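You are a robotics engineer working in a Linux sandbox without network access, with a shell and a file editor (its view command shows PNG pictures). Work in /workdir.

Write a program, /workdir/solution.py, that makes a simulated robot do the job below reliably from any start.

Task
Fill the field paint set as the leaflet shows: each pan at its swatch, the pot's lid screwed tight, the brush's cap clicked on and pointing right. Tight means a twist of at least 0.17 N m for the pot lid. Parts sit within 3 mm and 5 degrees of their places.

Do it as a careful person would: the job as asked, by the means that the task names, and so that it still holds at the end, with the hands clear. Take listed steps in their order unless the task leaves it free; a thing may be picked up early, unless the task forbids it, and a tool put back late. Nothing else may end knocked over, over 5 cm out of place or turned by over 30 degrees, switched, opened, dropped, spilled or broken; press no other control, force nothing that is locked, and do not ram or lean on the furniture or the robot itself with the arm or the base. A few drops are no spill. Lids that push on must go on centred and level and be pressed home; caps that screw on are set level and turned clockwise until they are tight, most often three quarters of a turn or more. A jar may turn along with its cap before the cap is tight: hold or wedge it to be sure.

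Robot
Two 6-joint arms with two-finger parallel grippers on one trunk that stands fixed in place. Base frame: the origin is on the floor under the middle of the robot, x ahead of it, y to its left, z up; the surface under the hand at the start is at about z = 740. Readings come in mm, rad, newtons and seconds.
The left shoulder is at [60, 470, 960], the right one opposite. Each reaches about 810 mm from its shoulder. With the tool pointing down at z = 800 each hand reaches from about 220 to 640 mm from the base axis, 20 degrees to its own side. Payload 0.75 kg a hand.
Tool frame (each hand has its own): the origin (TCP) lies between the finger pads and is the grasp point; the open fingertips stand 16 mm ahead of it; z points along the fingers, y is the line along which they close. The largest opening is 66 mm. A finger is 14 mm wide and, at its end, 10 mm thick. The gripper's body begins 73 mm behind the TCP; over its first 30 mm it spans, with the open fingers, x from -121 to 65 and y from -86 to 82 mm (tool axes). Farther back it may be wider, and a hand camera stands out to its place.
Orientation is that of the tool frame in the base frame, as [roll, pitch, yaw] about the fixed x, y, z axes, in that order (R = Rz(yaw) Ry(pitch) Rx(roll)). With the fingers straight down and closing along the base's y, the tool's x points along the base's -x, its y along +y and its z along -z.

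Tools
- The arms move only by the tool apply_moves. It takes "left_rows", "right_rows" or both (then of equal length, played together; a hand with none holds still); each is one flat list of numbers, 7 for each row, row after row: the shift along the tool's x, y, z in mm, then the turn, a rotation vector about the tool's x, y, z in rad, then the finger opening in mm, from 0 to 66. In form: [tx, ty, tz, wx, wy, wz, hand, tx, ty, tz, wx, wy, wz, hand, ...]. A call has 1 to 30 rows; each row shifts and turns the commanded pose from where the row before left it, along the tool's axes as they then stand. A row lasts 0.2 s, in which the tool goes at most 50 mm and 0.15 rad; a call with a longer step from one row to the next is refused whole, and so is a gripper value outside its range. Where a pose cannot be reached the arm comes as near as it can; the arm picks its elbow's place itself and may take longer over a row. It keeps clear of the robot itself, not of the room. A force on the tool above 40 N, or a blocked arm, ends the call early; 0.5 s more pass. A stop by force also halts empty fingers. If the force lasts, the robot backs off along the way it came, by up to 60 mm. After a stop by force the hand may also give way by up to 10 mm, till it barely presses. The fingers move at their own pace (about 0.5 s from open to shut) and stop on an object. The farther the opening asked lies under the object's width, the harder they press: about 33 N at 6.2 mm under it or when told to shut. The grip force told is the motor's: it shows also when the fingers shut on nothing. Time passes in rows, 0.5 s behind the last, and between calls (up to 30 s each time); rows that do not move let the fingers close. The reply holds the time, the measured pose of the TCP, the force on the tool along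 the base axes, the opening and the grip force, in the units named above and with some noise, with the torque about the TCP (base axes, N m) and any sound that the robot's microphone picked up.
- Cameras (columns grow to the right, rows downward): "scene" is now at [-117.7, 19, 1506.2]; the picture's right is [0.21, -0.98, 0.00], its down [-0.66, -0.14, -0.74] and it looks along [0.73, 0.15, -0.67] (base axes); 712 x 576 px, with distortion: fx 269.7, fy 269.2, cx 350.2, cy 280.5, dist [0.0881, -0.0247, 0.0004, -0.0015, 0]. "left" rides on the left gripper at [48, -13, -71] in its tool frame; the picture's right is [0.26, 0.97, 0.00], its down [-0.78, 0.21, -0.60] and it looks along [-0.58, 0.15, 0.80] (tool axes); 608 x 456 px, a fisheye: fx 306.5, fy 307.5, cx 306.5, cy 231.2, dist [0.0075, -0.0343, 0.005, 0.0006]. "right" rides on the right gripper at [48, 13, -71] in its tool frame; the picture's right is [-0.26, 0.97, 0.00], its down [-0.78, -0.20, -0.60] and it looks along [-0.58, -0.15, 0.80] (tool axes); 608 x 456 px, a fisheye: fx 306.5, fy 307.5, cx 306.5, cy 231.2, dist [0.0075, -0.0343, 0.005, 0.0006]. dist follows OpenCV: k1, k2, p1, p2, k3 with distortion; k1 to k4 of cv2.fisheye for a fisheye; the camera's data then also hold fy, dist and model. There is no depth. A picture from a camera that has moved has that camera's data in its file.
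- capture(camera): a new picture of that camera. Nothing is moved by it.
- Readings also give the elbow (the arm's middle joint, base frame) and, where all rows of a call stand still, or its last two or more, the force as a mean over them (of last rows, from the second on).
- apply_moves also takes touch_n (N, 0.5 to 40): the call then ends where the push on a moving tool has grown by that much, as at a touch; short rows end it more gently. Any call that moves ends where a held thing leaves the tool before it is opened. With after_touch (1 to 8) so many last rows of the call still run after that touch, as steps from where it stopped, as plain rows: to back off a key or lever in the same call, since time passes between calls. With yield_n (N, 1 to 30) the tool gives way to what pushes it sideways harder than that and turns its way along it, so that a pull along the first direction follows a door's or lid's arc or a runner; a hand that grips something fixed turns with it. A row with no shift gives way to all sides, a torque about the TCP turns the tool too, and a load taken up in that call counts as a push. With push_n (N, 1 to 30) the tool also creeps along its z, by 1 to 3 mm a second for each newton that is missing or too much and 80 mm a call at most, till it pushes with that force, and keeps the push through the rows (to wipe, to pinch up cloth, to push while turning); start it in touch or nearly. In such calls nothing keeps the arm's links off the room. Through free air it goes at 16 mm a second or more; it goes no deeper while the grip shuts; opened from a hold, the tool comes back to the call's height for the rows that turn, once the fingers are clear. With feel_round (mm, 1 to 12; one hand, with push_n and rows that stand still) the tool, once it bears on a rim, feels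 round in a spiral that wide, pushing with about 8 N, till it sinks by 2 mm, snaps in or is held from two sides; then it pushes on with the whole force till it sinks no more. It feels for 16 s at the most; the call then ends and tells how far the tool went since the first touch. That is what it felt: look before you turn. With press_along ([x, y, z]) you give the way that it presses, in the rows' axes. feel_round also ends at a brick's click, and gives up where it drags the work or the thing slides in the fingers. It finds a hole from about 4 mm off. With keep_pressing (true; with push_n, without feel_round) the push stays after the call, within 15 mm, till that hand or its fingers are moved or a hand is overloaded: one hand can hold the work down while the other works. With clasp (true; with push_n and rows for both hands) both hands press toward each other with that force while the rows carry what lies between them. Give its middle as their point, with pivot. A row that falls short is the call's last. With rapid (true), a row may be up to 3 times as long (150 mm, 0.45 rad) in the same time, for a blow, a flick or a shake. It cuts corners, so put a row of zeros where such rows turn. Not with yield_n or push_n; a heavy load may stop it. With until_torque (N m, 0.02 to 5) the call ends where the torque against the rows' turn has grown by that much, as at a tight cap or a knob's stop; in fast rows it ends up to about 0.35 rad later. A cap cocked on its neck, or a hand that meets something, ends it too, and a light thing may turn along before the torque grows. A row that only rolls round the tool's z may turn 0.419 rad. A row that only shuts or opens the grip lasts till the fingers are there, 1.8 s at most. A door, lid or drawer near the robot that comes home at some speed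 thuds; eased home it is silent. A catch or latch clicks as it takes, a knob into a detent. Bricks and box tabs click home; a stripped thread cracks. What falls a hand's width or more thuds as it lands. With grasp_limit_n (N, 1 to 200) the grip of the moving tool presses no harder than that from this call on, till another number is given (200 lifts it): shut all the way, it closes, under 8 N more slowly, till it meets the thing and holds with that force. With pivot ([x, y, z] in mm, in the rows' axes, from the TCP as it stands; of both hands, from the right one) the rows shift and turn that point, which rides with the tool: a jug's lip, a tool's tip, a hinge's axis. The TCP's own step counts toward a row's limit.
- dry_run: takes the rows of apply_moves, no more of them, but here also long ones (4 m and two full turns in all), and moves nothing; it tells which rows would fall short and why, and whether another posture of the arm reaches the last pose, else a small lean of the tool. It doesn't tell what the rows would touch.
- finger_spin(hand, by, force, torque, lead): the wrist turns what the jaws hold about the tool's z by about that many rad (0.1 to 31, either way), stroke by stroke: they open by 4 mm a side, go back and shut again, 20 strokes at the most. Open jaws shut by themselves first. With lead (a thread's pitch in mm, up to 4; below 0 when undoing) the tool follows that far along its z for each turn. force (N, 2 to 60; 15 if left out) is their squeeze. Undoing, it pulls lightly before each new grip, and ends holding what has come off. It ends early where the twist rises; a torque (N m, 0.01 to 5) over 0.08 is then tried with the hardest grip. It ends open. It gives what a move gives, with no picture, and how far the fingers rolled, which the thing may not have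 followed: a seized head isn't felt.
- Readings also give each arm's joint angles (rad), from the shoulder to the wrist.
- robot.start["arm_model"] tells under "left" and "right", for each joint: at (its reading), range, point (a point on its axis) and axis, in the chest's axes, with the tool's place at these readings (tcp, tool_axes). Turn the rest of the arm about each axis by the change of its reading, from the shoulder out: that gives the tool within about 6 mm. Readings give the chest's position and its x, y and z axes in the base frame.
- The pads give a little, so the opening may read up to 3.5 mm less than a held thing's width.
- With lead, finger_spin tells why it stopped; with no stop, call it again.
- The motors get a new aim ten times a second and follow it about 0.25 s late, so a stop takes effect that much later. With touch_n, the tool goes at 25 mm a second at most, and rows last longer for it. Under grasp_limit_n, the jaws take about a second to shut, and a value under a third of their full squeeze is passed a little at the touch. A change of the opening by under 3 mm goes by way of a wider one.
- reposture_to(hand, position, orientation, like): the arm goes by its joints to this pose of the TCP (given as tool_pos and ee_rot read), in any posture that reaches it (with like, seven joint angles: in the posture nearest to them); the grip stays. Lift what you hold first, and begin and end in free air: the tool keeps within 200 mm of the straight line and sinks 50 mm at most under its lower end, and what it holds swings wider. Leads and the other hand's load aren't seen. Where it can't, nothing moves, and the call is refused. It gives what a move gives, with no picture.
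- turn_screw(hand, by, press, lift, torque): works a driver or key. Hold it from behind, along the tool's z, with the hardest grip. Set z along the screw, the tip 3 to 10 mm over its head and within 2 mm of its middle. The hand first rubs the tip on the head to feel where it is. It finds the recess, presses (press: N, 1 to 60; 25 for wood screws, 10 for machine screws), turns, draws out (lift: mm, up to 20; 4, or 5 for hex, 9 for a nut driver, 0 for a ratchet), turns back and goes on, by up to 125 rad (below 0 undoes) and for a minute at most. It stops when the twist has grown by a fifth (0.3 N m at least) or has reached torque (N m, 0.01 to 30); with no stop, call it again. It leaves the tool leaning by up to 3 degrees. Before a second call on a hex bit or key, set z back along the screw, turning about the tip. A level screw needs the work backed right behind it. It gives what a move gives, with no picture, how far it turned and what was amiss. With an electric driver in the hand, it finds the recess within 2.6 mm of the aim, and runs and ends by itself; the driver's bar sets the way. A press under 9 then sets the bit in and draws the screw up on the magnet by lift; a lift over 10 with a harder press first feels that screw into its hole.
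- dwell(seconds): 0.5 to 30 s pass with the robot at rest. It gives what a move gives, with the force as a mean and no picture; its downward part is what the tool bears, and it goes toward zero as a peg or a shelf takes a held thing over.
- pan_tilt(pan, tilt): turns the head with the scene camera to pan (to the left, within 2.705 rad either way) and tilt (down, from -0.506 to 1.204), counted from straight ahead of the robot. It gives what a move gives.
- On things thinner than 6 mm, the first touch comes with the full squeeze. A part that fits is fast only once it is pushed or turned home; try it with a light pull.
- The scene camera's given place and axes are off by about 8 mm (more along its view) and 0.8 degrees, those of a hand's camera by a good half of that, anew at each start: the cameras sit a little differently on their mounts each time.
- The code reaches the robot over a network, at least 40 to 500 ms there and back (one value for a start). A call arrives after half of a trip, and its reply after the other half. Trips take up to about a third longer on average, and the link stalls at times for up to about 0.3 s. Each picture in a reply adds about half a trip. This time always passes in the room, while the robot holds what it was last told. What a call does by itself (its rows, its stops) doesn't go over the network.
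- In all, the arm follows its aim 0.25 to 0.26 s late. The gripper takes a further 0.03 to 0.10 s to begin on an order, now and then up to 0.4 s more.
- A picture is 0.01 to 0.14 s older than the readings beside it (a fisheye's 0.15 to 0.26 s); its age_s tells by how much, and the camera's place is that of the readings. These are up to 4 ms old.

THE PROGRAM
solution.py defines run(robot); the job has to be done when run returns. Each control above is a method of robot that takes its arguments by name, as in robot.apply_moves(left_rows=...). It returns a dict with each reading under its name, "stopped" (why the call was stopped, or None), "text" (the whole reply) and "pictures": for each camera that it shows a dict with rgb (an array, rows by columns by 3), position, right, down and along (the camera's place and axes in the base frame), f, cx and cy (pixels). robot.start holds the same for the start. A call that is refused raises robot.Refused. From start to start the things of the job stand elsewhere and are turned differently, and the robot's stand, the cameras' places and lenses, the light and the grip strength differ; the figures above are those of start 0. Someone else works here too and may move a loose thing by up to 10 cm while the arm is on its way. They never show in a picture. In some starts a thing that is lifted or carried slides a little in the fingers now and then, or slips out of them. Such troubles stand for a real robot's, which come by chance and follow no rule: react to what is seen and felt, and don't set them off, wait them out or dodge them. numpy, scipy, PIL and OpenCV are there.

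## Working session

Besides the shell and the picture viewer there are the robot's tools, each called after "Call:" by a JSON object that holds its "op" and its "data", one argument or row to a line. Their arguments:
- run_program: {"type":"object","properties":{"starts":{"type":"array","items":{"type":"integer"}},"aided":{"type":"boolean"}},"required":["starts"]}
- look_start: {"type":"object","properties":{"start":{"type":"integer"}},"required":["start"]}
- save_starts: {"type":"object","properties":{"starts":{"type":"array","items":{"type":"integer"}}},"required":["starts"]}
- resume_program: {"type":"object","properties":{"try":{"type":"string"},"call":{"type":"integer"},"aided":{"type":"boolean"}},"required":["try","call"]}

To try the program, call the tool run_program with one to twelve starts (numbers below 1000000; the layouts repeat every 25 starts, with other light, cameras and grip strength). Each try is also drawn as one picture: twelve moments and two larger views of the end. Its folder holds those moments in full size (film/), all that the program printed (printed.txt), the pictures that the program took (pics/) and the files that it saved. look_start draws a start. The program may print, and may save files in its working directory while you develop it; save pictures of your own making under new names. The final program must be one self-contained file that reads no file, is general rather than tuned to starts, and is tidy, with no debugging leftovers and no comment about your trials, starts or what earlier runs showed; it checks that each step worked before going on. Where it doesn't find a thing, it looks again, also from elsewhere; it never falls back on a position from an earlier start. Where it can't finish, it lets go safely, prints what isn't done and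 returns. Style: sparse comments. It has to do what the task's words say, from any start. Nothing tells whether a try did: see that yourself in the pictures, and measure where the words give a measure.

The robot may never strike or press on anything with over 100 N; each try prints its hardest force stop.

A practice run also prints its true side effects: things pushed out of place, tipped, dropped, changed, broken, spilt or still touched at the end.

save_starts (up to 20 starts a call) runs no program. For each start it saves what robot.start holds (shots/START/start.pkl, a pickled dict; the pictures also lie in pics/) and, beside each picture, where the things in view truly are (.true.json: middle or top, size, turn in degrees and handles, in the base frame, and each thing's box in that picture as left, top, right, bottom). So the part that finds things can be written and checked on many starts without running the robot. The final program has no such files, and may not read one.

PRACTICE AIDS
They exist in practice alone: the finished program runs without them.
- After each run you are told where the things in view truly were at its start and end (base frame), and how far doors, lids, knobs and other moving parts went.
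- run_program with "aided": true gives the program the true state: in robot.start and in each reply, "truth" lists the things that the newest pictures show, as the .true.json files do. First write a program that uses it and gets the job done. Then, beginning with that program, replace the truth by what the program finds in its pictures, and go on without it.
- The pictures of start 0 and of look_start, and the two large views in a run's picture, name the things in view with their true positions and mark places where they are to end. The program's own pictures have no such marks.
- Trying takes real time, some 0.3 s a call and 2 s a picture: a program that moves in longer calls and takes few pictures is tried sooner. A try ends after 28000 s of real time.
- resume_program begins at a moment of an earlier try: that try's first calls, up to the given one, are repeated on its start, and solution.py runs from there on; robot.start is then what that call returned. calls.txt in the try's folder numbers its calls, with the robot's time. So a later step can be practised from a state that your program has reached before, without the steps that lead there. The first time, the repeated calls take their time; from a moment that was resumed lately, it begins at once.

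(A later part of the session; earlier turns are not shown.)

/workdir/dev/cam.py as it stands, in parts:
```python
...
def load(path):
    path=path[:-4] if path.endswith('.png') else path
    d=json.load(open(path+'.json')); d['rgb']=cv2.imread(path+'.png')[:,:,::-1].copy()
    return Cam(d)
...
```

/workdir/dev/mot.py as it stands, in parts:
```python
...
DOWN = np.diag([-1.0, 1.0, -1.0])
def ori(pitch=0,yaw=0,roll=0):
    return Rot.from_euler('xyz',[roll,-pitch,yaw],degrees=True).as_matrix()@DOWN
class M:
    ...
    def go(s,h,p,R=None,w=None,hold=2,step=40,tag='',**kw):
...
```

View /workdir/dev/img/a.png

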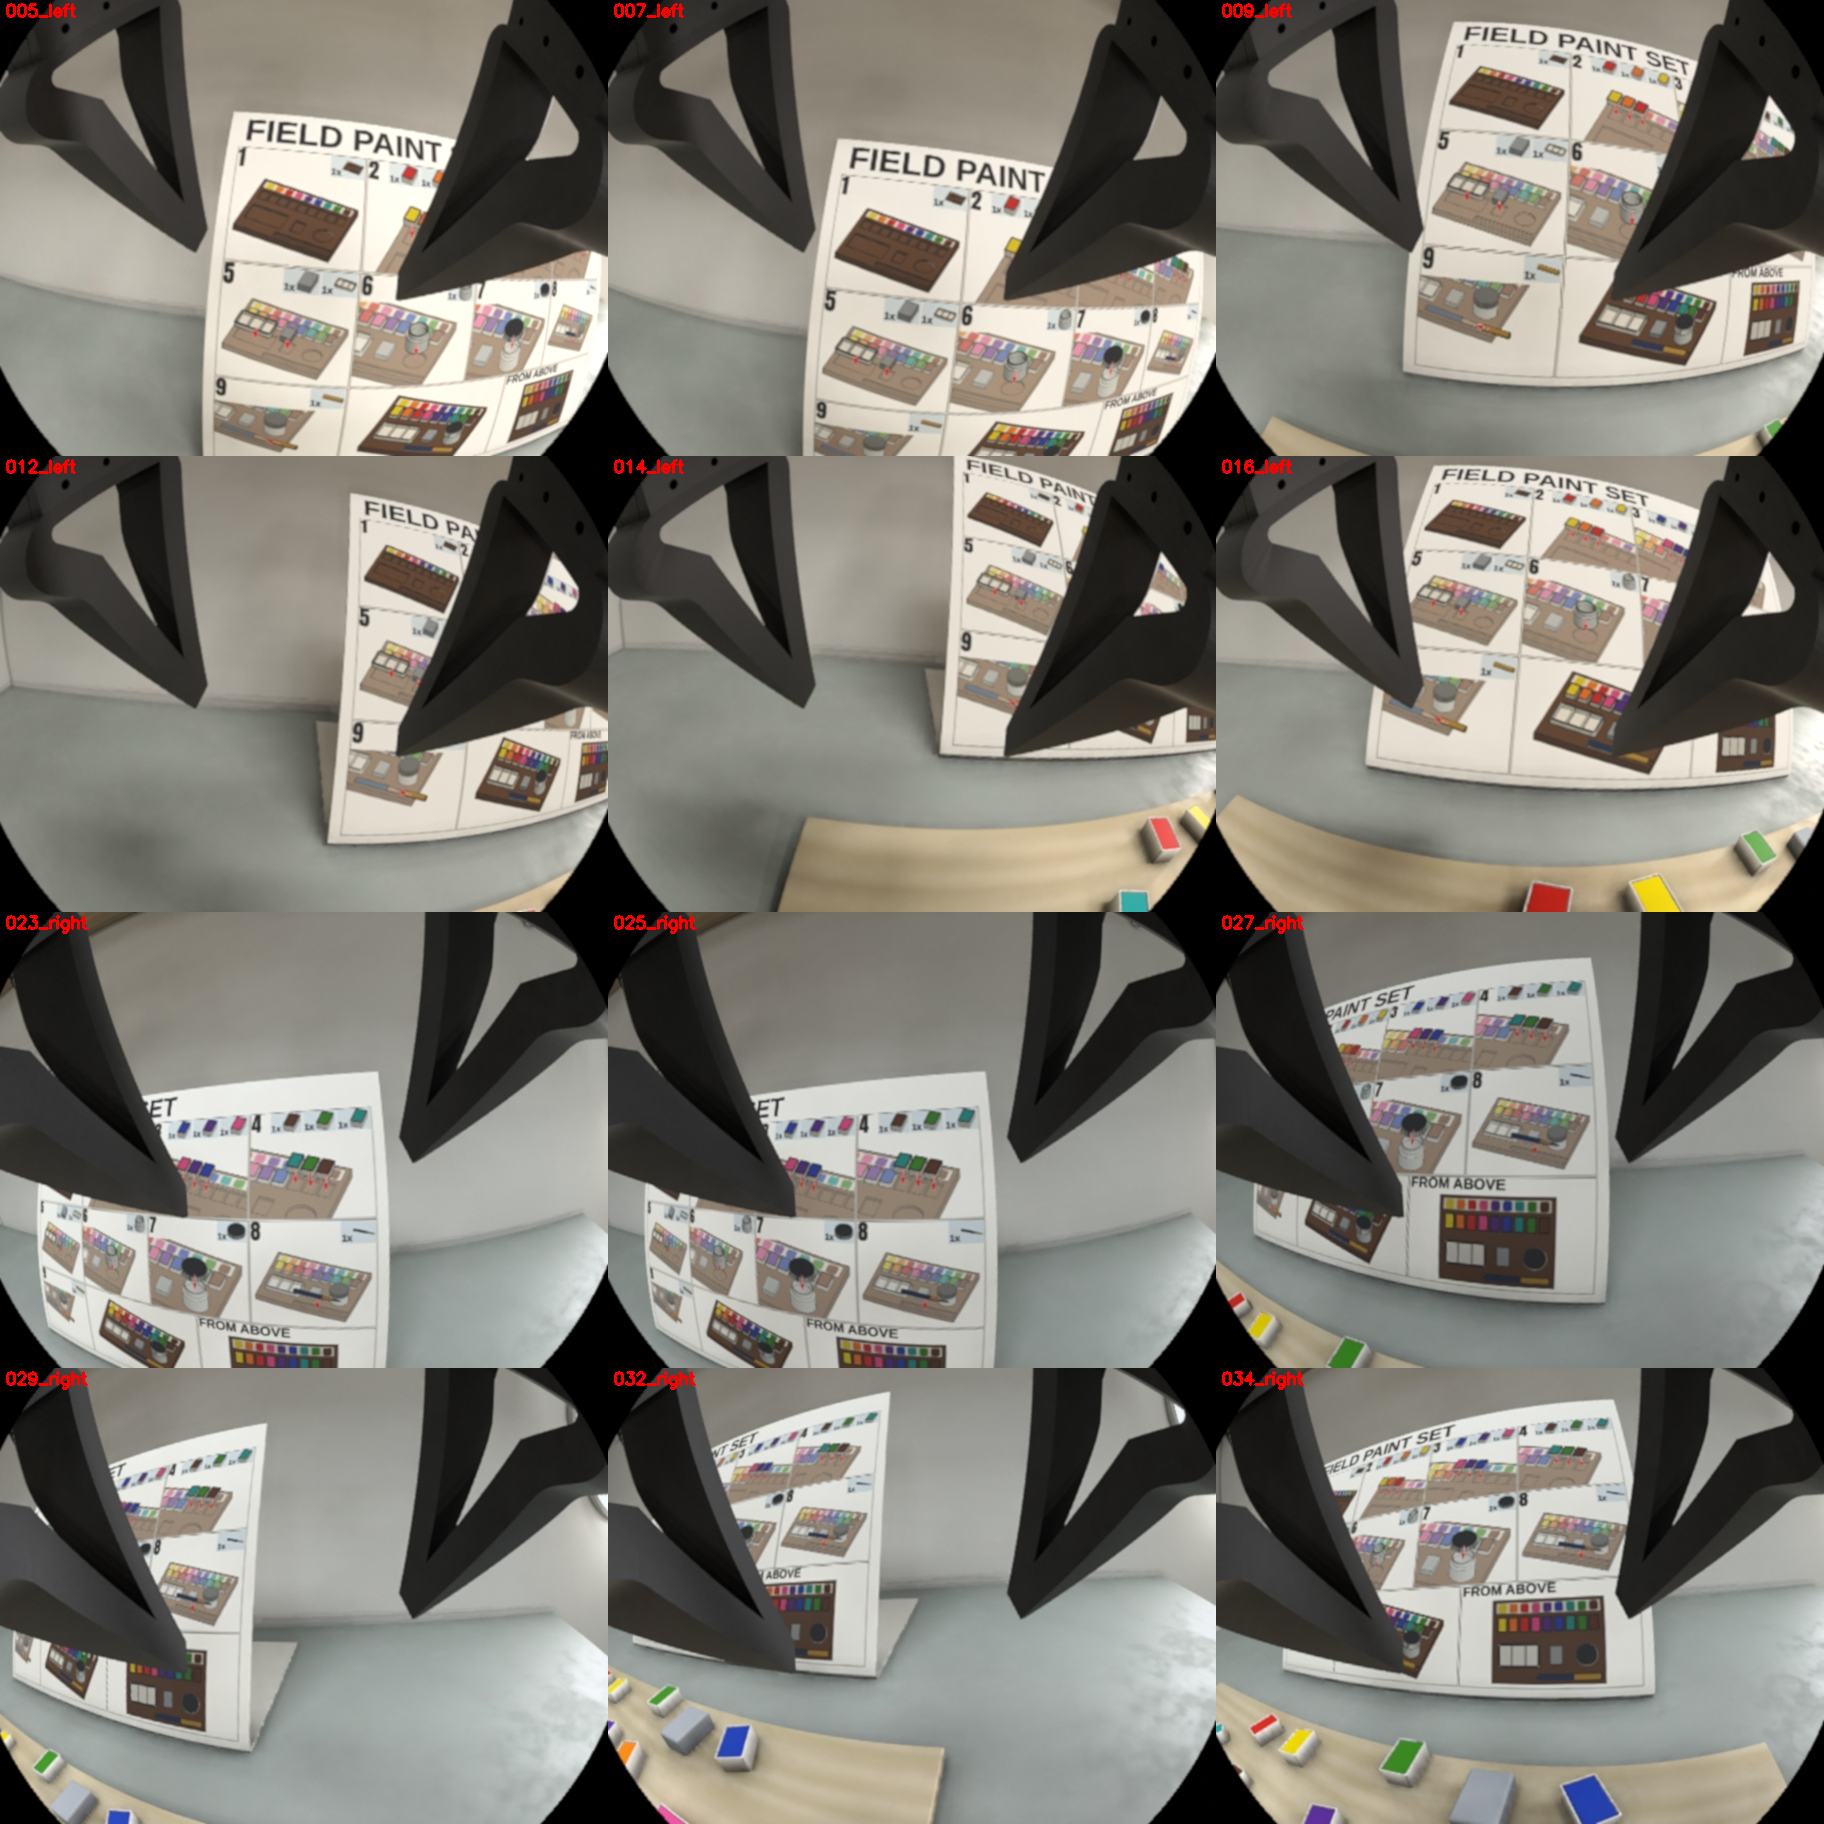

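```bash
cd /workdir; cat > /tmp/t.py <<'E'
import cv2,numpy as np
P='runs/005_start0/pics/'
def crop(n,x0,y0,w,h,s):
    im=cv2.imread(P+n+'.png')[::-1,::-1]
    return cv2.resize(im[y0:y0+h,x0:x0+w],None,fx=s,fy=s,interpolation=cv2.INTER_CUBIC)
a=crop('009_left',190,240,150,120,5); b=crop('027_right',200,265,150,120,5)
c=crop('023_right',245,305,150,120,5); d=crop('009_left',355,260,150,120,5)
cv2.imwrite('dev/img/a.png',np.vstack([np.hstack([a,b]),np.hstack([c,d])]))
E
python3 /tmp/t.py
```

```text
(no output)
```

View /workdir/dev/img/a.png

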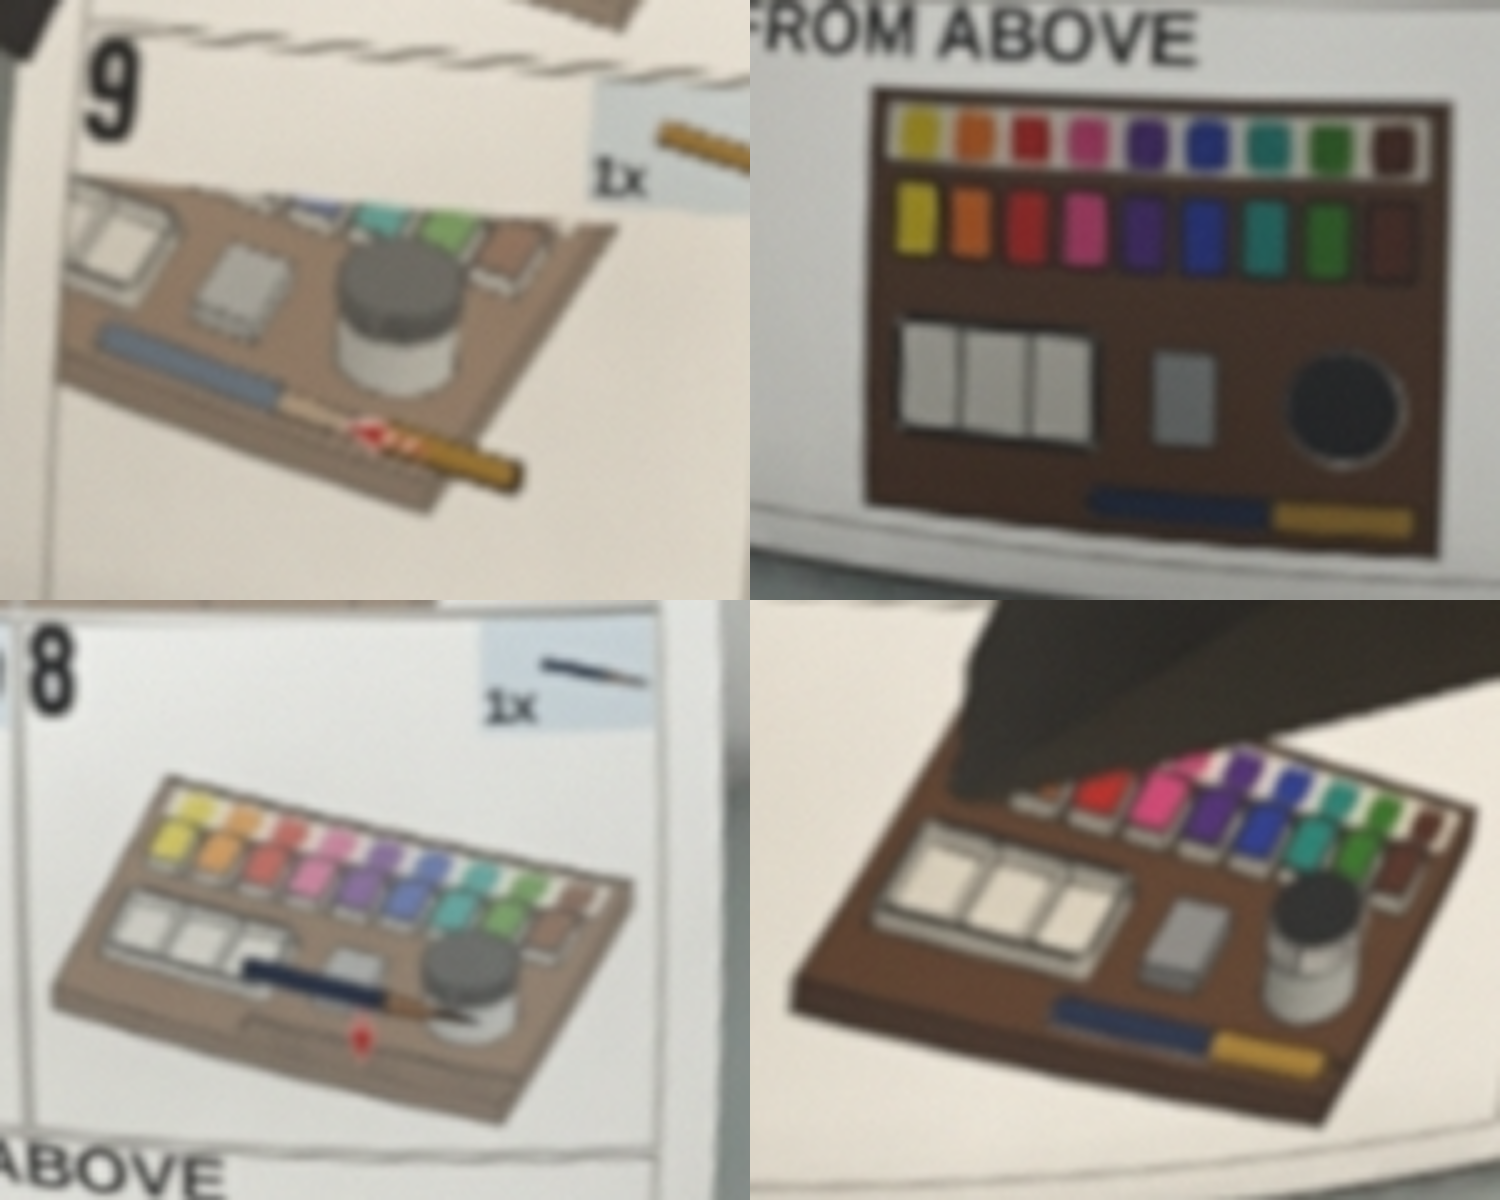

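```bash
cd /workdir; cat > dev/kin.py <<'E'
import numpy as np
from scipy.spatial.transform import Rotation as Rot
J6=[0,1,3,4,5,6]
def rotm(v): return Rot.from_rotvec(v).as_matrix()
def rvec(R): return Rot.from_matrix(R).as_rotvec()
class Kin:
    def __init__(s,m,chest=(0,0,960.)):
        s.at=np.array(m['at'])[J6]; s.range=np.array(m['range'])[J6]
        s.pt=np.array(m['point'])[J6]+chest
        a=np.array(m['axis'])[J6]; s.ax=a/np.linalg.norm(a,axis=1)[:,None]
        s.tcp=np.array(m['tcp'])+chest
        u,_,vt=np.linalg.svd(np.array(m['tool_axes']).T); s.R0=u@vt
    def fk(s,q):
        R=np.eye(3);t=np.zeros(3);A=[];P=[]
        for i in range(6):
            A.append(R@s.ax[i]);P.append(R@s.pt[i]+t)
            Ri=rotm(s.ax[i]*(q[i]-s.at[i]))
            t=t+R@(s.pt[i]-Ri@s.pt[i]);R=R@Ri
        p=R@s.tcp+t;A=np.array(A);P=np.array(P)
        J=np.vstack([np.cross(A,p-P).T,A.T])
        return p,R@s.R0,J
    def ik(s,p,R,q):
        q=np.array(q,float);W=np.array([1,1,1,200,200,200.])
        for _ in range(60):
            p1,R1,J=s.fk(q);e=np.r_[p-p1,rvec(R@R1.T)]*W
            if np.abs(e).max()<0.005:break
            Jw=J*W[:,None];dq=np.linalg.solve(Jw.T@Jw+np.eye(6)*4,Jw.T@e)
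            q+=dq*min(1,0.4/np.abs(dq).max())
        return q,np.abs(e).max()
E
cat > solution.py <<'E'
import sys,pickle; sys.path.insert(0,'/workdir/dev')
from mot import *
from kin import *
def run(robot):
    m=M(robot); log=[]
    rng=np.random.default_rng(1)
    print(robot.dry_run(left_rows=[0,0,0,0,0,0,66.]))
    print(robot.dry_run(left_rows=[-400,0,0,0,0,0,66.]))
    K={h:Kin(robot.start['arm_model'][h]) for h in m.cmd}
    def both(T,hold=2):
        n=1
        for h,(p,R) in T.items():
            p0,R0=m.cmd[h]; n=max(n,np.ceil(np.linalg.norm(p-p0)/40),np.ceil(np.linalg.norm(rvec(R0.T@R))/0.14))
        n=int(n);kw={}
        for h,(p,R) in T.items():
            p0,R0=m.cmd[h];rv=rvec(R0.T@R);Rk=R0;rows=[]
            for k in range(n):
                rows+=list(Rk.T@(p-p0)/n)+list(rv/n)+[66];Rk=Rk@rotm(rv/n)
            kw[h+'_rows']=[float(v) for v in rows+[0,0,0,0,0,0,66]*hold]; m.cmd[h]=[p,R]
        r=robot.apply_moves(**kw); r.pop('pictures'); log.append((dict(T),n,hold,r)); return r
    for cen,o in [((430,170,830),(10,-80)),((450,230,830),(0,0)),((540,170,830),(35,-35))]:
        q0={}
        T={}
        for h,sg in(('left',1),('right',-1)):
            T[h]=(np.array(cen)*[1,sg,1.],ori(o[0],o[1]*sg))
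        r=both(T)
        for h in T: q0[h]=K[h].ik(*T[h],np.array(r[h+'_joint angles'])[J6])[0]
        d={h:np.zeros(6) for h in T}
        for k in range(36):
            for h in T:
                if k<12: d[h]=rng.uniform(-1,1,6)*[0.03,0.04,0.05,0.08,0.08,0.08]
                elif k<24: d[h]=d[h]*0.9+rng.normal(0,1,6)*0.01
                else:
                    if k%6==0: sgn=rng.choice([-1,1],6); d[h]=sgn*0.03; d[h+'s']=sgn
                    else: d[h]=d[h]+d[h+'s']*0.002
                T[h]=K[h].fk(q0[h]+d[h])[:2]
            both(T,hold=[0,2,4][k%3])
    pickle.dump((robot.start['arm_model'],log),open('log.pkl','wb'))
E
```

```text
(no output)
```

Call:
{"op": "run_program", "data": {
  "starts": [1,2]
}}

```text
start 1: the program ran to its end; ended at 157 s after 113 calls; force stops 0; side effects: none; picture: runs/006_start1/film.png
truly, at the start (base frame, mm): paint set base middle [390.0, -10.0, 760.0], turned -90.0 degrees; yellow full pan middle [585.0, 16.0, 757.0], turned -81.0 degrees; orange full pan middle [520.0, -62.0, 757.0], turned -81.0 degrees; red full pan middle [587.0, 82.0, 757.0], turned -74.0 degrees; pink full pan middle [446.0, -156.0, 757.0], turned 17.0 degrees; purple full pan middle [520.0, -10.0, 757.0], turned -104.0 degrees; blue full pan middle [570.0, -158.0, 757.0], turned -40.0 degrees; teal full pan middle [520.0, 94.0, 757.0], turned -81.0 degrees; green full pan middle [585.0, -36.0, 757.0], turned -86.0 degrees; brown full pan middle [520.0, 42.0, 757.0], turned -86.0 degrees; mixing plate middle [547.0, 215.0, 758.0], turned 85.0 degrees; grey eraser middle [540.0, -267.0, 758.0], turned 165.0 degrees; water pot middle [319.0, -225.0, 771.0], turned 109.0 degrees; pocket brush middle [378.0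, 149.0, 765.0], turned -90.0 degrees; pot lid middle [414.0, -255.0, 757.0], turned -45.0 degrees; brush cap middle [372.0, 214.0, 765.0], turned -90.0 degrees
truly, at the end (base frame, mm): paint set base middle [390.0, -10.0, 760.0], turned -90.0 degrees; yellow full pan middle [585.0, 16.0, 757.0], turned -81.0 degrees; orange full pan middle [520.0, -62.0, 757.0], turned -81.0 degrees; red full pan middle [587.0, 82.0, 757.0], turned -74.0 degrees; pink full pan middle [446.0, -156.0, 757.0], turned 17.0 degrees; purple full pan middle [520.0, -10.0, 757.0], turned -104.0 degrees; blue full pan middle [570.0, -158.0, 757.0], turned -40.0 degrees; teal full pan middle [520.0, 94.0, 757.0], turned -81.0 degrees; green full pan middle [585.0, -36.0, 757.0], turned -86.0 degrees; brown full pan middle [520.0, 42.0, 757.0], turned -86.0 degrees; mixing plate middle [547.0, 215.0, 758.0], turned 85.0 degrees; grey eraser middle [540.0, -267.0, 758.0], turned 165.0 degrees; water pot middle [319.0, -225.0, 771.0], turned 109.0 degrees; pocket brush middle [378.0, 149.0, 765.0], turned -90.0 degrees; pot lid middle [414.0, -255.0, 757.0], turned -45.0 degrees; brush cap middle [372.0, 214.0, 765.0], turned -90.0 degrees
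{'stopped': None, 'text': 'every row is in reach', 'every row is in reach': '', 'pictures': {}}
{'stopped': None, 'text': 'left hand would fall short: row 1 (row 1: the arm is stretched; short by 234.0 mm and 0.0 rad; no clear posture reaches the last pose from here)', 'left hand would fall short': 'row 1 (row 1: the arm is stretched; short by 234.0 mm and 0.0 rad; no clear posture reaches the last pose from here)', 'pictures': {}}

start 2: the program ran to its end; ended at 165 s after 113 calls; force stops 0; side effects: none; picture: runs/006_start2/film.png
truly, at the start (base frame, mm): paint set base middle [391.0, -69.0, 760.0], turned -92.0 degrees; yellow full pan middle [607.0, -36.0, 757.0], turned 123.0 degrees; orange full pan middle [519.0, -125.0, 757.0], turned -83.0 degrees; red full pan middle [585.0, 56.0, 757.0], turned -14.0 degrees; pink full pan middle [518.0, -224.0, 757.0], turned 91.0 degrees; purple full pan middle [521.0, -73.0, 757.0], turned -106.0 degrees; blue full pan middle [610.0, -207.0, 757.0], turned 140.0 degrees; teal full pan middle [524.0, 31.0, 757.0], turned -83.0 degrees; green full pan middle [544.0, -162.0, 757.0], turned 78.0 degrees; brown full pan middle [522.0, -21.0, 757.0], turned -88.0 degrees; mixing plate middle [508.0, 234.0, 754.0], turned 131.0 degrees; grey eraser middle [539.0, -351.0, 758.0], turned 147.0 degrees; water pot middle [290.0, -306.0, 771.0], turned 116.0 degrees; pocket brush middle [384.0, 91.0, 765.0], turned -92.0 degrees; pot lid middle [435.0, -241.0, 757.0], turned 49.0 degrees; brush cap middle [381.0, 156.0, 765.0], turned -92.0 degrees
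truly, at the end (base frame, mm): paint set base middle [391.0, -69.0, 760.0], turned -92.0 degrees; yellow full pan middle [607.0, -36.0, 757.0], turned 123.0 degrees; orange full pan middle [519.0, -125.0, 757.0], turned -83.0 degrees; red full pan middle [585.0, 56.0, 757.0], turned -14.0 degrees; pink full pan middle [518.0, -224.0, 757.0], turned 91.0 degrees; purple full pan middle [521.0, -73.0, 757.0], turned -106.0 degrees; blue full pan middle [610.0, -207.0, 757.0], turned 140.0 degrees; teal full pan middle [524.0, 31.0, 757.0], turned -83.0 degrees; green full pan middle [544.0, -162.0, 757.0], turned 78.0 degrees; brown full pan middle [522.0, -21.0, 757.0], turned -88.0 degrees; mixing plate middle [508.0, 234.0, 754.0], turned 131.0 degrees; grey eraser middle [539.0, -351.0, 758.0], turned 147.0 degrees; water pot middle [290.0, -306.0, 771.0], turned 116.0 degrees; pocket brush middle [384.0, 91.0, 765.0], turned -92.0 degrees; pot lid middle [435.0, -241.0, 757.0], turned 49.0 degrees; brush cap middle [381.0, 156.0, 765.0], turned -92.0 degrees
{'stopped': None, 'text': 'every row is in reach', 'every row is in reach': '', 'pictures': {}}
{'stopped': None, 'text': 'left hand would fall short: row 1 (row 1: the arm is stretched; short by 275.0 mm and 0.0 rad; no clear posture reaches the last pose from here)', 'left hand would fall short': 'row 1 (row 1: the arm is stretched; short by 275.0 mm and 0.0 rad; no clear posture reaches the last pose from here)', 'pictures': {}}
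```

```bash
cd /workdir; cat > dev/fric.py <<'E'
import sys,pickle; sys.path.insert(0,'/workdir/dev')
from kin import *
import cv2
np.set_printoptions(precision=4,suppress=True,linewidth=170)
try:
    import matplotlib; matplotlib.use('Agg'); import matplotlib.pyplot as plt
except Exception as e: print(e); plt=None
out={}
for run in sys.argv[1:]:
  am,log=pickle.load(open(f'runs/{run}/log.pkl','rb'))
  for h in('left','right'):
    K=Kin(am[h]);rows=[];fe=[]
    for T,n,hold,r in log:
        qr=np.array(r[h+'_joint angles'])[J6]
        p=np.array(r[h+'_tool_pos']);R=Rot.from_euler('xyz',r[h+'_ee_rot']).as_matrix()
        p1,R1,J=K.fk(qr); fe.append(np.r_[p1-p,rvec(R1@R.T)*1000])
        qc=K.ik(*T[h],qr)[0]
        qm=K.ik(p,R,qr)[0]
        F=np.r_[np.array(r.get(h+'_mean force',r[h+'_ft_force']))/1000,r[h+'_moment']]
        rows.append(np.r_[qc,qm,J.T@F,hold,qr])
    print(run,h,'fk err mean',np.mean(fe,0),'sd',np.std(fe,0))
    out[run,h]=np.array(rows)
pickle.dump(out,open('dev/fric.pkl','wb'))
E
python3 dev/fric.py 006_start1 006_start2; python3 -c "
import pickle,numpy as np
np.set_printoptions(precision=1,suppress=True,linewidth=170)
o=pickle.load(open('/workdir/dev/fric.pkl','rb'))
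a=o['006_start1','left']
for k in range(0,38): print(k,int(a[k,18]),'dcmd',(a[k,:6]-a[k-1,:6])*1000,'dq',(a[k,6:12]-a[k-1,6:12])*1000,'lag',(a[k,:6]-a[k,6:12])*1000,'tau*10',a[k,12:18]*10)
"
```

```text
No module named 'matplotlib'
006_start1 left fk err mean [-0.0548 -0.034   0.0545 -0.0027 -0.1521 -0.2546] sd [0.3031 0.303  0.3906 0.8789 1.2767 1.0861]
006_start1 right fk err mean [ 0.0077 -0.0167  0.0048  0.0887 -0.1163  0.0366] sd [0.292  0.3143 0.3739 0.9325 1.1497 1.0376]
006_start2 left fk err mean [-0.0188  0.0262 -0.0235 -0.0257  0.0937  0.1051] sd [0.28   0.2974 0.324  0.8481 1.0636 1.0244]
006_start2 right fk err mean [-0.034   0.0407  0.0409  0.0337 -0.2144  0.1021] sd [0.3135 0.2661 0.3938 0.909  1.3173 1.1957]
0 2 dcmd [  45.6 -105.9  -53.5   -8.8  526.5 -725.6] dq [  49.5 -104.4  -47.6  -19.2  526.  -714.6] lag [-1.4  7.2  1.3 -3.  -2.1 -5.1] tau*10 [ 0.4 -1.9  2.9  0.3  3.4  0.3]
1 0 dcmd [  0.7  36.  -35.6  71.8 -30.1 -12.3] dq [ -1.   29.7 -27.2  71.  -24.9 -20.8] lag [ 0.3 13.6 -7.1 -2.2 -7.4  3.5] tau*10 [-2.2 -0.3 11.2 -1.5  8.   0.1]
2 2 dcmd [-10.9 -13.   15.9 -79.2 -28.4  -3.2] dq [ -9.1   2.   -0.1 -69.6 -26.   -4.6] lag [ -1.5  -1.4   8.9 -11.8  -9.8   4.8] tau*10 [ 0.8 -5.7 -6.3  1.2 -1.6  0.3]
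3 4 dcmd [ 37.9  -5.1  23.8 -28.3   4.3  90.7] dq [ 35.3   0.   22.3 -31.4  -2.9  91.9] lag [ 1.1 -6.6 10.3 -8.6 -2.6  3.6] tau*10 [-0.4 -3.5 -7.2  0.3 -3.1 -0. ]
4 0 dcmd [-55.3 -15.7  -8.2 -34.3  76.9 -18.8] dq [-48.8  -1.3  -4.4 -31.8  76.5 -14.2] lag [ -5.4 -21.    6.5 -11.2  -2.2  -1. ] tau*10 [-2.4 11.5 11.4 -1.   3.   0. ]
5 2 dcmd [  6.5  23.3  22.4 116.  -72.   -8. ] dq [  0.1   2.   18.2 107.2 -70.1  -8.2] lag [ 0.9  0.3 10.7 -2.4 -4.  -0.8] tau*10 [-0.7 -4.1 -7.1 -0.3 -2.9 -0.1]
6 4 dcmd [  7.6 -65.   -3.8 -10.7 103.  -83.3] dq [ 10.4 -28.7   0.   -6.4  94.5 -75.7] lag [ -2.  -36.    6.9  -6.8   4.5  -8.4] tau*10 [-0.4  7.2 -1.2  0.3 -4.2  0.3]
7 0 dcmd [  37.2   33.3   -5.6 -111.3  -25.9  102. ] dq [  33.1   -0.3   -0.3 -107.6  -17.4   87.5] lag [  2.2  -2.4   1.6 -10.4  -4.1   6.1] tau*10 [-3.   0.2  0.3 -0.7  1.   0.2]
8 2 dcmd [ -3.8 -28.8  23.6  22.4 -47.7 -96.4] dq [ -0.7  -0.2  14.8  15.8 -49.1 -85.7] lag [ -0.9 -31.   10.4  -3.8  -2.7  -4.6] tau*10 [ -1.3   1.1 -12.4  -0.6  -7.8  -0.4]
9 4 dcmd [-43.5  45.6 -44.5  89.7  44.6  18.3] dq [-41.2   1.9 -24.2  91.   32.4   1.9] lag [-3.3 12.7 -9.8 -5.   9.6 11.7] tau*10 [ 1.7  2.6 12.2 -0.3  6.4 -0. ]
10 0 dcmd [  53.4  -31.2  -12.4 -104.3  -63.4   53.1] dq [ 46.2  -0.9 -15.4 -95.7 -47.9  51.5] lag [  4.  -17.6  -6.8 -13.7  -5.9  13.4] tau*10 [-3.2  8.1  6.5 -1.2  2.4  0. ]
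11 2 dcmd [-24.6  47.7  47.   46.7  30.5 -63.3] dq [-15.2  19.1  34.4  34.4  19.4 -45.7] lag [-5.4 11.   5.8 -1.4  5.2 -4.2] tau*10 [-0.1 -4.9 -4.   0.1 -1.5  0.1]
12 4 dcmd [23.1 -5.2  6.5 63.1 23.8 88. ] dq [18.9  1.6  1.5 62.7 32.6 81.5] lag [-1.2  4.2 10.8 -1.  -3.6  2.3] tau*10 [-0.6 -4.8 -4.8 -0.3 -2.4 -0.1]
13 0 dcmd [-3.4  2.9 -7.1 -6.4  2.7 -3.9] dq [-2.4 -0.4  2.3  3.3 -2.  -5.9] lag [ -2.2   7.5   1.4 -10.8   1.    4.4] tau*10 [  2.8 -11.2  -8.6   1.6  -1.5  -0.2]
14 2 dcmd [ 13.8 -14.2  -0.6 -24.9  -1.8   2.7] dq [ 10.1  -0.1  -0.9 -28.5   1.    8.4] lag [ 1.6 -6.6  1.7 -7.1 -1.8 -1.3] tau*10 [-1.1  0.1 -4.  -0.1 -1.8 -0.1]
15 4 dcmd [-1.8 -7.  -3.4 -1.7 -0.6 -6.9] dq [ 0.5 -0.9  0.1 -0.7 -0.7 -4. ] lag [ -0.7 -12.6  -1.8  -8.2  -1.7  -4.2] tau*10 [ 0.8  6.1  6.3 -0.1  2.  -0.1]
16 0 dcmd [  9.5   4.6  -0.2 -10.2  27.1   2.9] dq [  7.    0.1  -1.1 -12.4  19.1   0.1] lag [ 1.8 -8.2 -0.9 -5.9  6.4 -1.4] tau*10 [-1.8  2.5  3.7 -0.6  0.7  0.2]
17 2 dcmd [  7.6   8.8 -28.9   0.6 -20.5   4.9] dq [  7.9   0.1 -30.9  -1.7  -7.9   4.5] lag [ 1.5  0.5  1.1 -3.6 -6.2 -0.9] tau*10 [-1.1  2.8  9.  -0.8  5.6  0.1]
18 4 dcmd [ -1.7  -8.4   0.9 -12.6  16.4 -16.3] dq [  0.5  -0.2  -1.9 -10.1  13.8 -13.3] lag [-0.7 -7.7  3.9 -6.  -3.6 -4. ] tau*10 [-0.7  2.5  5.  -0.3  1.7  0.3]
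19 0 dcmd [-16.9  -5.2  -1.1  -2.   -3.3  -8. ] dq [-16.8  -1.1   1.7   1.   -1.8 -19.4] lag [ -0.8 -11.8   1.1  -8.9  -5.1   7.4] tau*10 [-0.9  7.8  6.2 -0.8  2.1 -0.2]
20 2 dcmd [  1.6 -11.8  -6.3   5.2   0.5  -8.2] dq [ 0.2 -0.7 -5.1 -0.4  0.1  1. ] lag [  0.7 -22.9  -0.1  -3.4  -4.7  -1.8] tau*10 [ 0.2  6.5  3.4 -0.5  0.6 -0.1]
21 4 dcmd [-15.    1.8  -0.    3.1 -19.7  14.7] dq [-13.   -0.6  -3.1   8.8 -12.3  -0.5] lag [ -1.2 -20.5   2.9  -9.1 -12.1  13.4] tau*10 [ 2.5  5.5  4.9 -0.3  1.9 -0.3]
22 0 dcmd [ -2.8   3.1  -5.7   7.5  -6.3 -13.6] dq [ -0.5  -0.8  -0.   -0.5 -11.3   0.7] lag [ -3.5 -16.5  -2.7  -1.1  -7.2  -0.9] tau*10 [ 0.3  9.6  9.3 -0.3  3.5  0.3]
23 2 dcmd [-12.2   0.7 -11.3   0.3  -1.6   5.5] dq [-14.2  -0.7 -11.2   4.3  -7.    2.4] lag [ -1.6 -15.1  -2.8  -5.   -1.7   2.2] tau*10 [ 1.2  7.4  7.2 -0.2  2.8 -0.2]
24 4 dcmd [ -8.    8.9   3.1 -17.8   5.4   4.5] dq [ -7.2   0.8  -1.3 -13.3  -0.2   4.4] lag [-2.4 -7.   1.6 -9.6  3.8  2.3] tau*10 [ 0.3  1.5  0.3  0.6 -0.9  0.2]
25 0 dcmd [-29.  -36.1   1.5  47.5 -43.9 -15.2] dq [-28.3 -12.7  -0.6  36.8 -27.1 -10.3] lag [ -3.1 -30.5   3.7   1.1 -13.   -2.6] tau*10 [-1.5  3.6 -5.  -0.6 -3.6 -0.1]
26 2 dcmd [-2. -2. -2.  2. -2.  2.] dq [-4.  -2.7 -1.8  8.8 -9.9 -2.1] lag [ -1.1 -29.8   3.4  -5.7  -5.1   1.5] tau*10 [ 0.8  4.7 -5.  -0.  -4.  -0.3]
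27 4 dcmd [-2. -2. -2.  2. -2.  2.] dq [-1.1 -2.1  1.   0.2 -1.6 -1. ] lag [ -2.1 -29.7   0.5  -4.   -5.5   4.5] tau*10 [ 0.6  6.4 -2.1 -0.2 -2.8 -0.2]
28 0 dcmd [-2. -2. -2.  2. -2.  2.] dq [-2.7 -0.6 -2.9  0.6  1.4 -0.6] lag [ -1.4 -31.1   1.3  -2.6  -8.9   7. ] tau*10 [ 2.  11.3  7.6 -0.5  1.6 -0.4]
29 2 dcmd [-2. -2. -2.  2. -2.  2.] dq [-3.6 -3.9  0.4  9.2 -1.7  1.7] lag [  0.2 -29.3  -1.1  -9.8  -9.2   7.3] tau*10 [ 1.7  9.4  2.6 -0.3 -0.4 -0.3]
30 4 dcmd [-2. -2. -2.  2. -2.  2.] dq [-0.8 -6.8  0.6 -1.  -8.6  1.1] lag [ -1.  -24.5  -3.7  -6.8  -2.5   8.2] tau*10 [-0.9  6.4 -3.4  0.  -3.3 -0. ]
31 0 dcmd [ 10.  10.  70. -70.  70. -70.] dq [  6.9   1.5  60.8 -64.3  64.  -62.6] lag [  2.1 -16.    5.5 -12.5   3.5   0.8] tau*10 [ 0.5  3.  -7.8  0.7 -7.1  0.1]
32 2 dcmd [-2. -2.  2. -2.  2. -2.] dq [-0.5  0.4  0.3  0.2  2.8 -5.6] lag [  0.6 -18.4   7.2 -14.7   2.7   4.4] tau*10 [-0.5  1.9 -6.   0.2 -5.4  0.1]
33 4 dcmd [-2. -2.  2. -2.  2. -2.] dq [-0.2 -2.4  8.8 -6.8 -2.4  0.5] lag [ -1.2 -18.    0.4  -9.9   7.1   2. ] tau*10 [ -1.2   0.6 -10.3   0.3  -7.9  -0.1]
34 0 dcmd [-2. -2.  2. -2.  2. -2.] dq [ 0.2  0.6  0.3 -1.1  9.1 -1.1] lag [ -3.4 -20.6   2.1 -10.8  -0.1   1.1] tau*10 [-4.   8.1 -0.3 -0.9 -3.8  0.3]
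35 2 dcmd [-2. -2.  2. -2.  2. -2.] dq [-2.6 -0.7  1.5 -1.9  0.4  1.6] lag [ -2.8 -21.9   2.6 -10.9   1.5  -2.5] tau*10 [-0.5  2.  -9.1  0.5 -6.9  0.2]
36 4 dcmd [-2. -2.  2. -2.  2. -2.] dq [-3.9 -1.   3.3  0.   0.9 -3.1] lag [ -1.  -22.8   1.3 -12.9   2.6  -1.5] tau*10 [  0.5   1.5 -10.6   0.5  -7.3  -0.2]
37 2 dcmd [ -39.4   54.6  -78.2 -116.8  104.  1451. ] dq [ -35.2   20.5  -71.1 -119.2  100.8 1447.4] lag [ -5.1  11.3  -5.8 -10.5   5.9   2.1] tau*10 [ 0.5  3.9 13.7  0.3  7.5 -0. ]
```

```bash
cd /workdir; cat > dev/plot.py <<'E'
import cv2,numpy as np
COL=[(200,0,0),(0,0,220),(0,150,0),(0,140,220),(160,0,160),(0,0,0)]
def panel(series,title='',W=600,H=260,line=True,xl=None,yl=None):
    im=np.full((H,W,3),255,np.uint8)
    xs=np.concatenate([np.asarray(s[0],float) for s in series]);ys=np.concatenate([np.asarray(s[1],float) for s in series])
    x0,x1=xl or (np.nanmin(xs),np.nanmax(xs));y0,y1=yl or (np.nanmin(ys),np.nanmax(ys))
    x1+=1e-9;y1+=1e-9
    f=lambda x,y:(int(45+(x-x0)/(x1-x0)*(W-55)),int(H-20-(y-y0)/(y1-y0)*(H-40)))
    def ticks(a,b):
        st=10**np.floor(np.log10((b-a)/3)); st*=[1,2,5,10][int(np.searchsorted([1.5,3.5,7],(b-a)/4/st))]
        return np.arange(np.ceil(a/st),np.floor(b/st)+1)*st
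    for t in ticks(y0,y1):
        cv2.line(im,f(x0,t),f(x1,t),(220,220,220));cv2.putText(im,'%g'%t,(2,f(x0,t)[1]+4),0,0.38,(0,0,0))
    for t in ticks(x0,x1):
        cv2.line(im,f(t,y0),f(t,y1),(220,220,220));cv2.putText(im,'%g'%t,(f(t,y0)[0]-8,H-5),0,0.38,(0,0,0))
    for s,c in zip(series,COL*5):
        P=[f(x,y) for x,y in zip(s[0],s[1]) if np.isfinite(x+y)]
        for p in P: cv2.circle(im,p,2,c,-1)
        if line:
            for a,b in zip(P,P[1:]): cv2.line(im,a,b,c,1,cv2.LINE_AA)
    cv2.putText(im,title,(50,13),0,0.45,(0,0,0))
    return im
def grid(ps,cols,out):
    while len(ps)%cols: ps.append(np.full_like(ps[0],255))
    cv2.imwrite(out,np.vstack([np.hstack(ps[i:i+cols]) for i in range(0,len(ps),cols)]))
E
cat > /tmp/t.py <<'E'
import sys; sys.path.insert(0,'/workdir/dev')
from plot import *
import pickle
o=pickle.load(open('/workdir/dev/fric.pkl','rb'))
ps=[]
for j in range(6):
    S=[];S2=[]
    for k,a in o.items():
        dq=np.diff(a[:,19+j])*1000;lag=(a[1:,j]-a[1:,19+j])*1000
        m=np.abs(dq)<100
        S.append((dq[m],lag[m]))
    a=o['006_start1','left']
    ps.append(panel(S,f'joint {j}: lag vs dq',line=False,W=500))
    sl=slice(12,37)
    ps.append(panel([(np.arange(25),(a[sl,j]-a[12,j])*1000),(np.arange(25),(a[sl,19+j]-a[12,j])*1000)],'cmd (blue), q',W=500))
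    ps.append(panel([(a[1:,12+j],(a[1:,j]-a[1:,19+j])*1000) for a in o.values()],'lag vs tau',line=False,W=500))
grid(ps,3,'/workdir/dev/img/a.png')
E
python3 /tmp/t.py
```

```text
(no output)
```

View /workdir/dev/img/a.png

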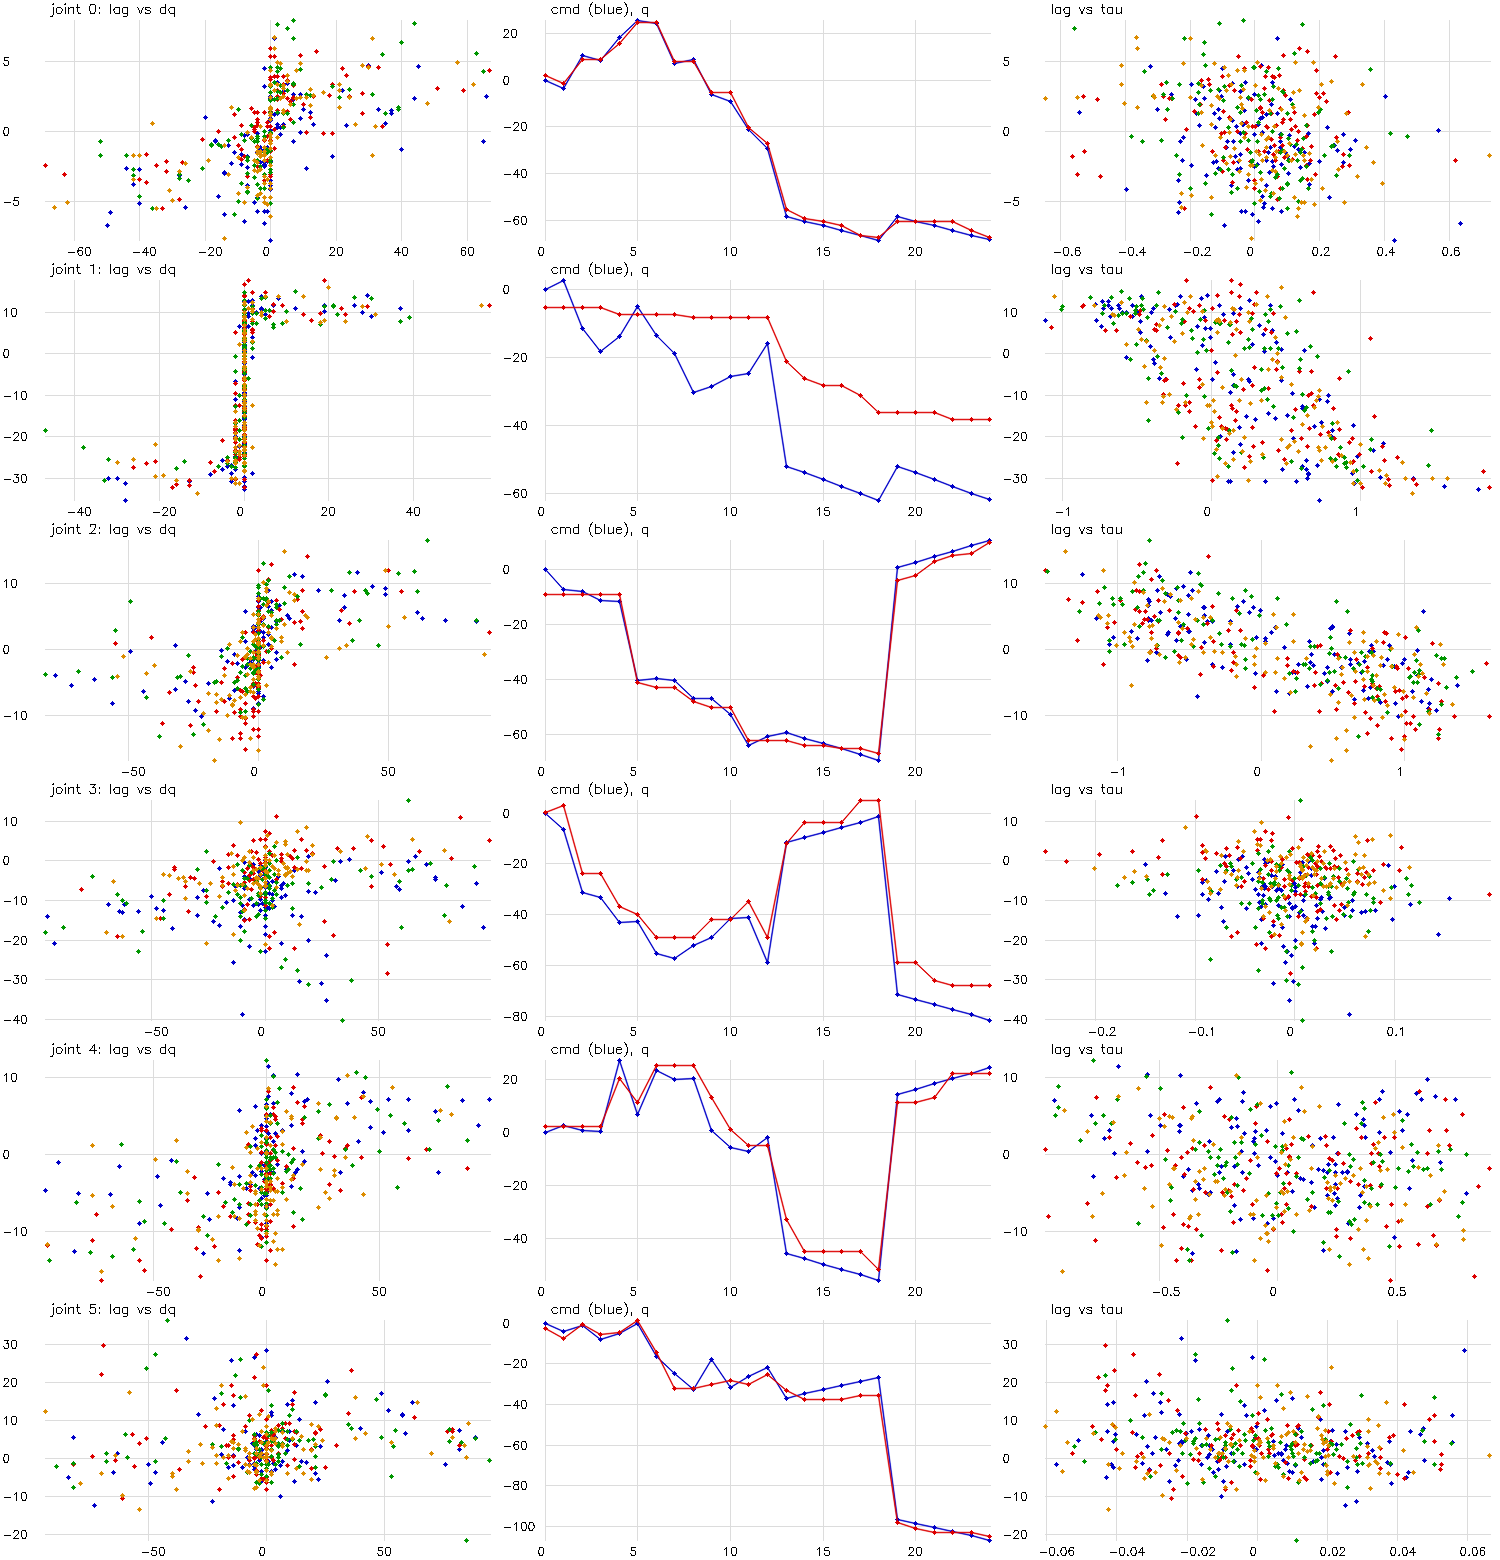

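```bash
cd /workdir; cat > solution.py <<'E'
import sys,pickle; sys.path.insert(0,'/workdir/dev')
from mot import *
from kin import *
def run(robot):
    m=M(robot); log=[]
    def shot(h,p,R,w=None):
        r=m.go(h,p,R,w=w,hold=3); c=robot.capture(camera=h); pic=c['pictures'][h]
        r.pop('pictures'); log.append((h,r,pic,c.get('truth'),m.cmd[h]))
    m.go('right',(300,-350,1000),DOWN)
    for h,sg,y0 in(('left',1,-10),('right',-1,-10)):
        L=[((420,40,930),(-15,0)),((430,60,880),(-10,0)),((420,50,850),(0,0)),((400,70,830),(0,-30)),((400,20,900),(0,-60)),
           ((400,0,900),(0,-90)),((420,30,830),(10,-90)),((425,70,805),(10,-90)),((425,20,805),(20,-90)),((370,0,810),(10,-90)),((330,-20,810),(10,-90)),
           ((330,-40,830),(15,-60)),((380,50,810),(0,0)),((360,-10,830),(0,0)),((360,60,880),(0,40)),((360,100,900),(0,80))]
        for p,o in L: shot(h,(p[0],y0+sg*(p[1]+10),p[2]),ori(o[0],o[1]*sg))
        if h=='left':
            for p,o in [((400,180,830),(0,0)),((370,170,820),(0,-90)),((400,215,815),(0,0)),((545,215,830),(10,0)),((520,190,820),(0,-80))]: shot(h,p,ori(*o))
        else:
            for p,o in [((345,-225,850),(0,0)),((330,-200,840),(15,60)),((435,-255,815),(0,0)),((540,-267,805),(10,20))]: shot(h,p,ori(*o))
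        m.go(h,(400,sg*430,900),ori(0,0))
        for w in (66,44,30,19,12,0): shot(h,(400,sg*430,900),ori(0,0),w)
        m.go(h,(300,sg*350,1000),DOWN,w=66)
    pickle.dump((robot.start['arm_model'],log),open('log.pkl','wb'))
E
```

```text
(no output)
```

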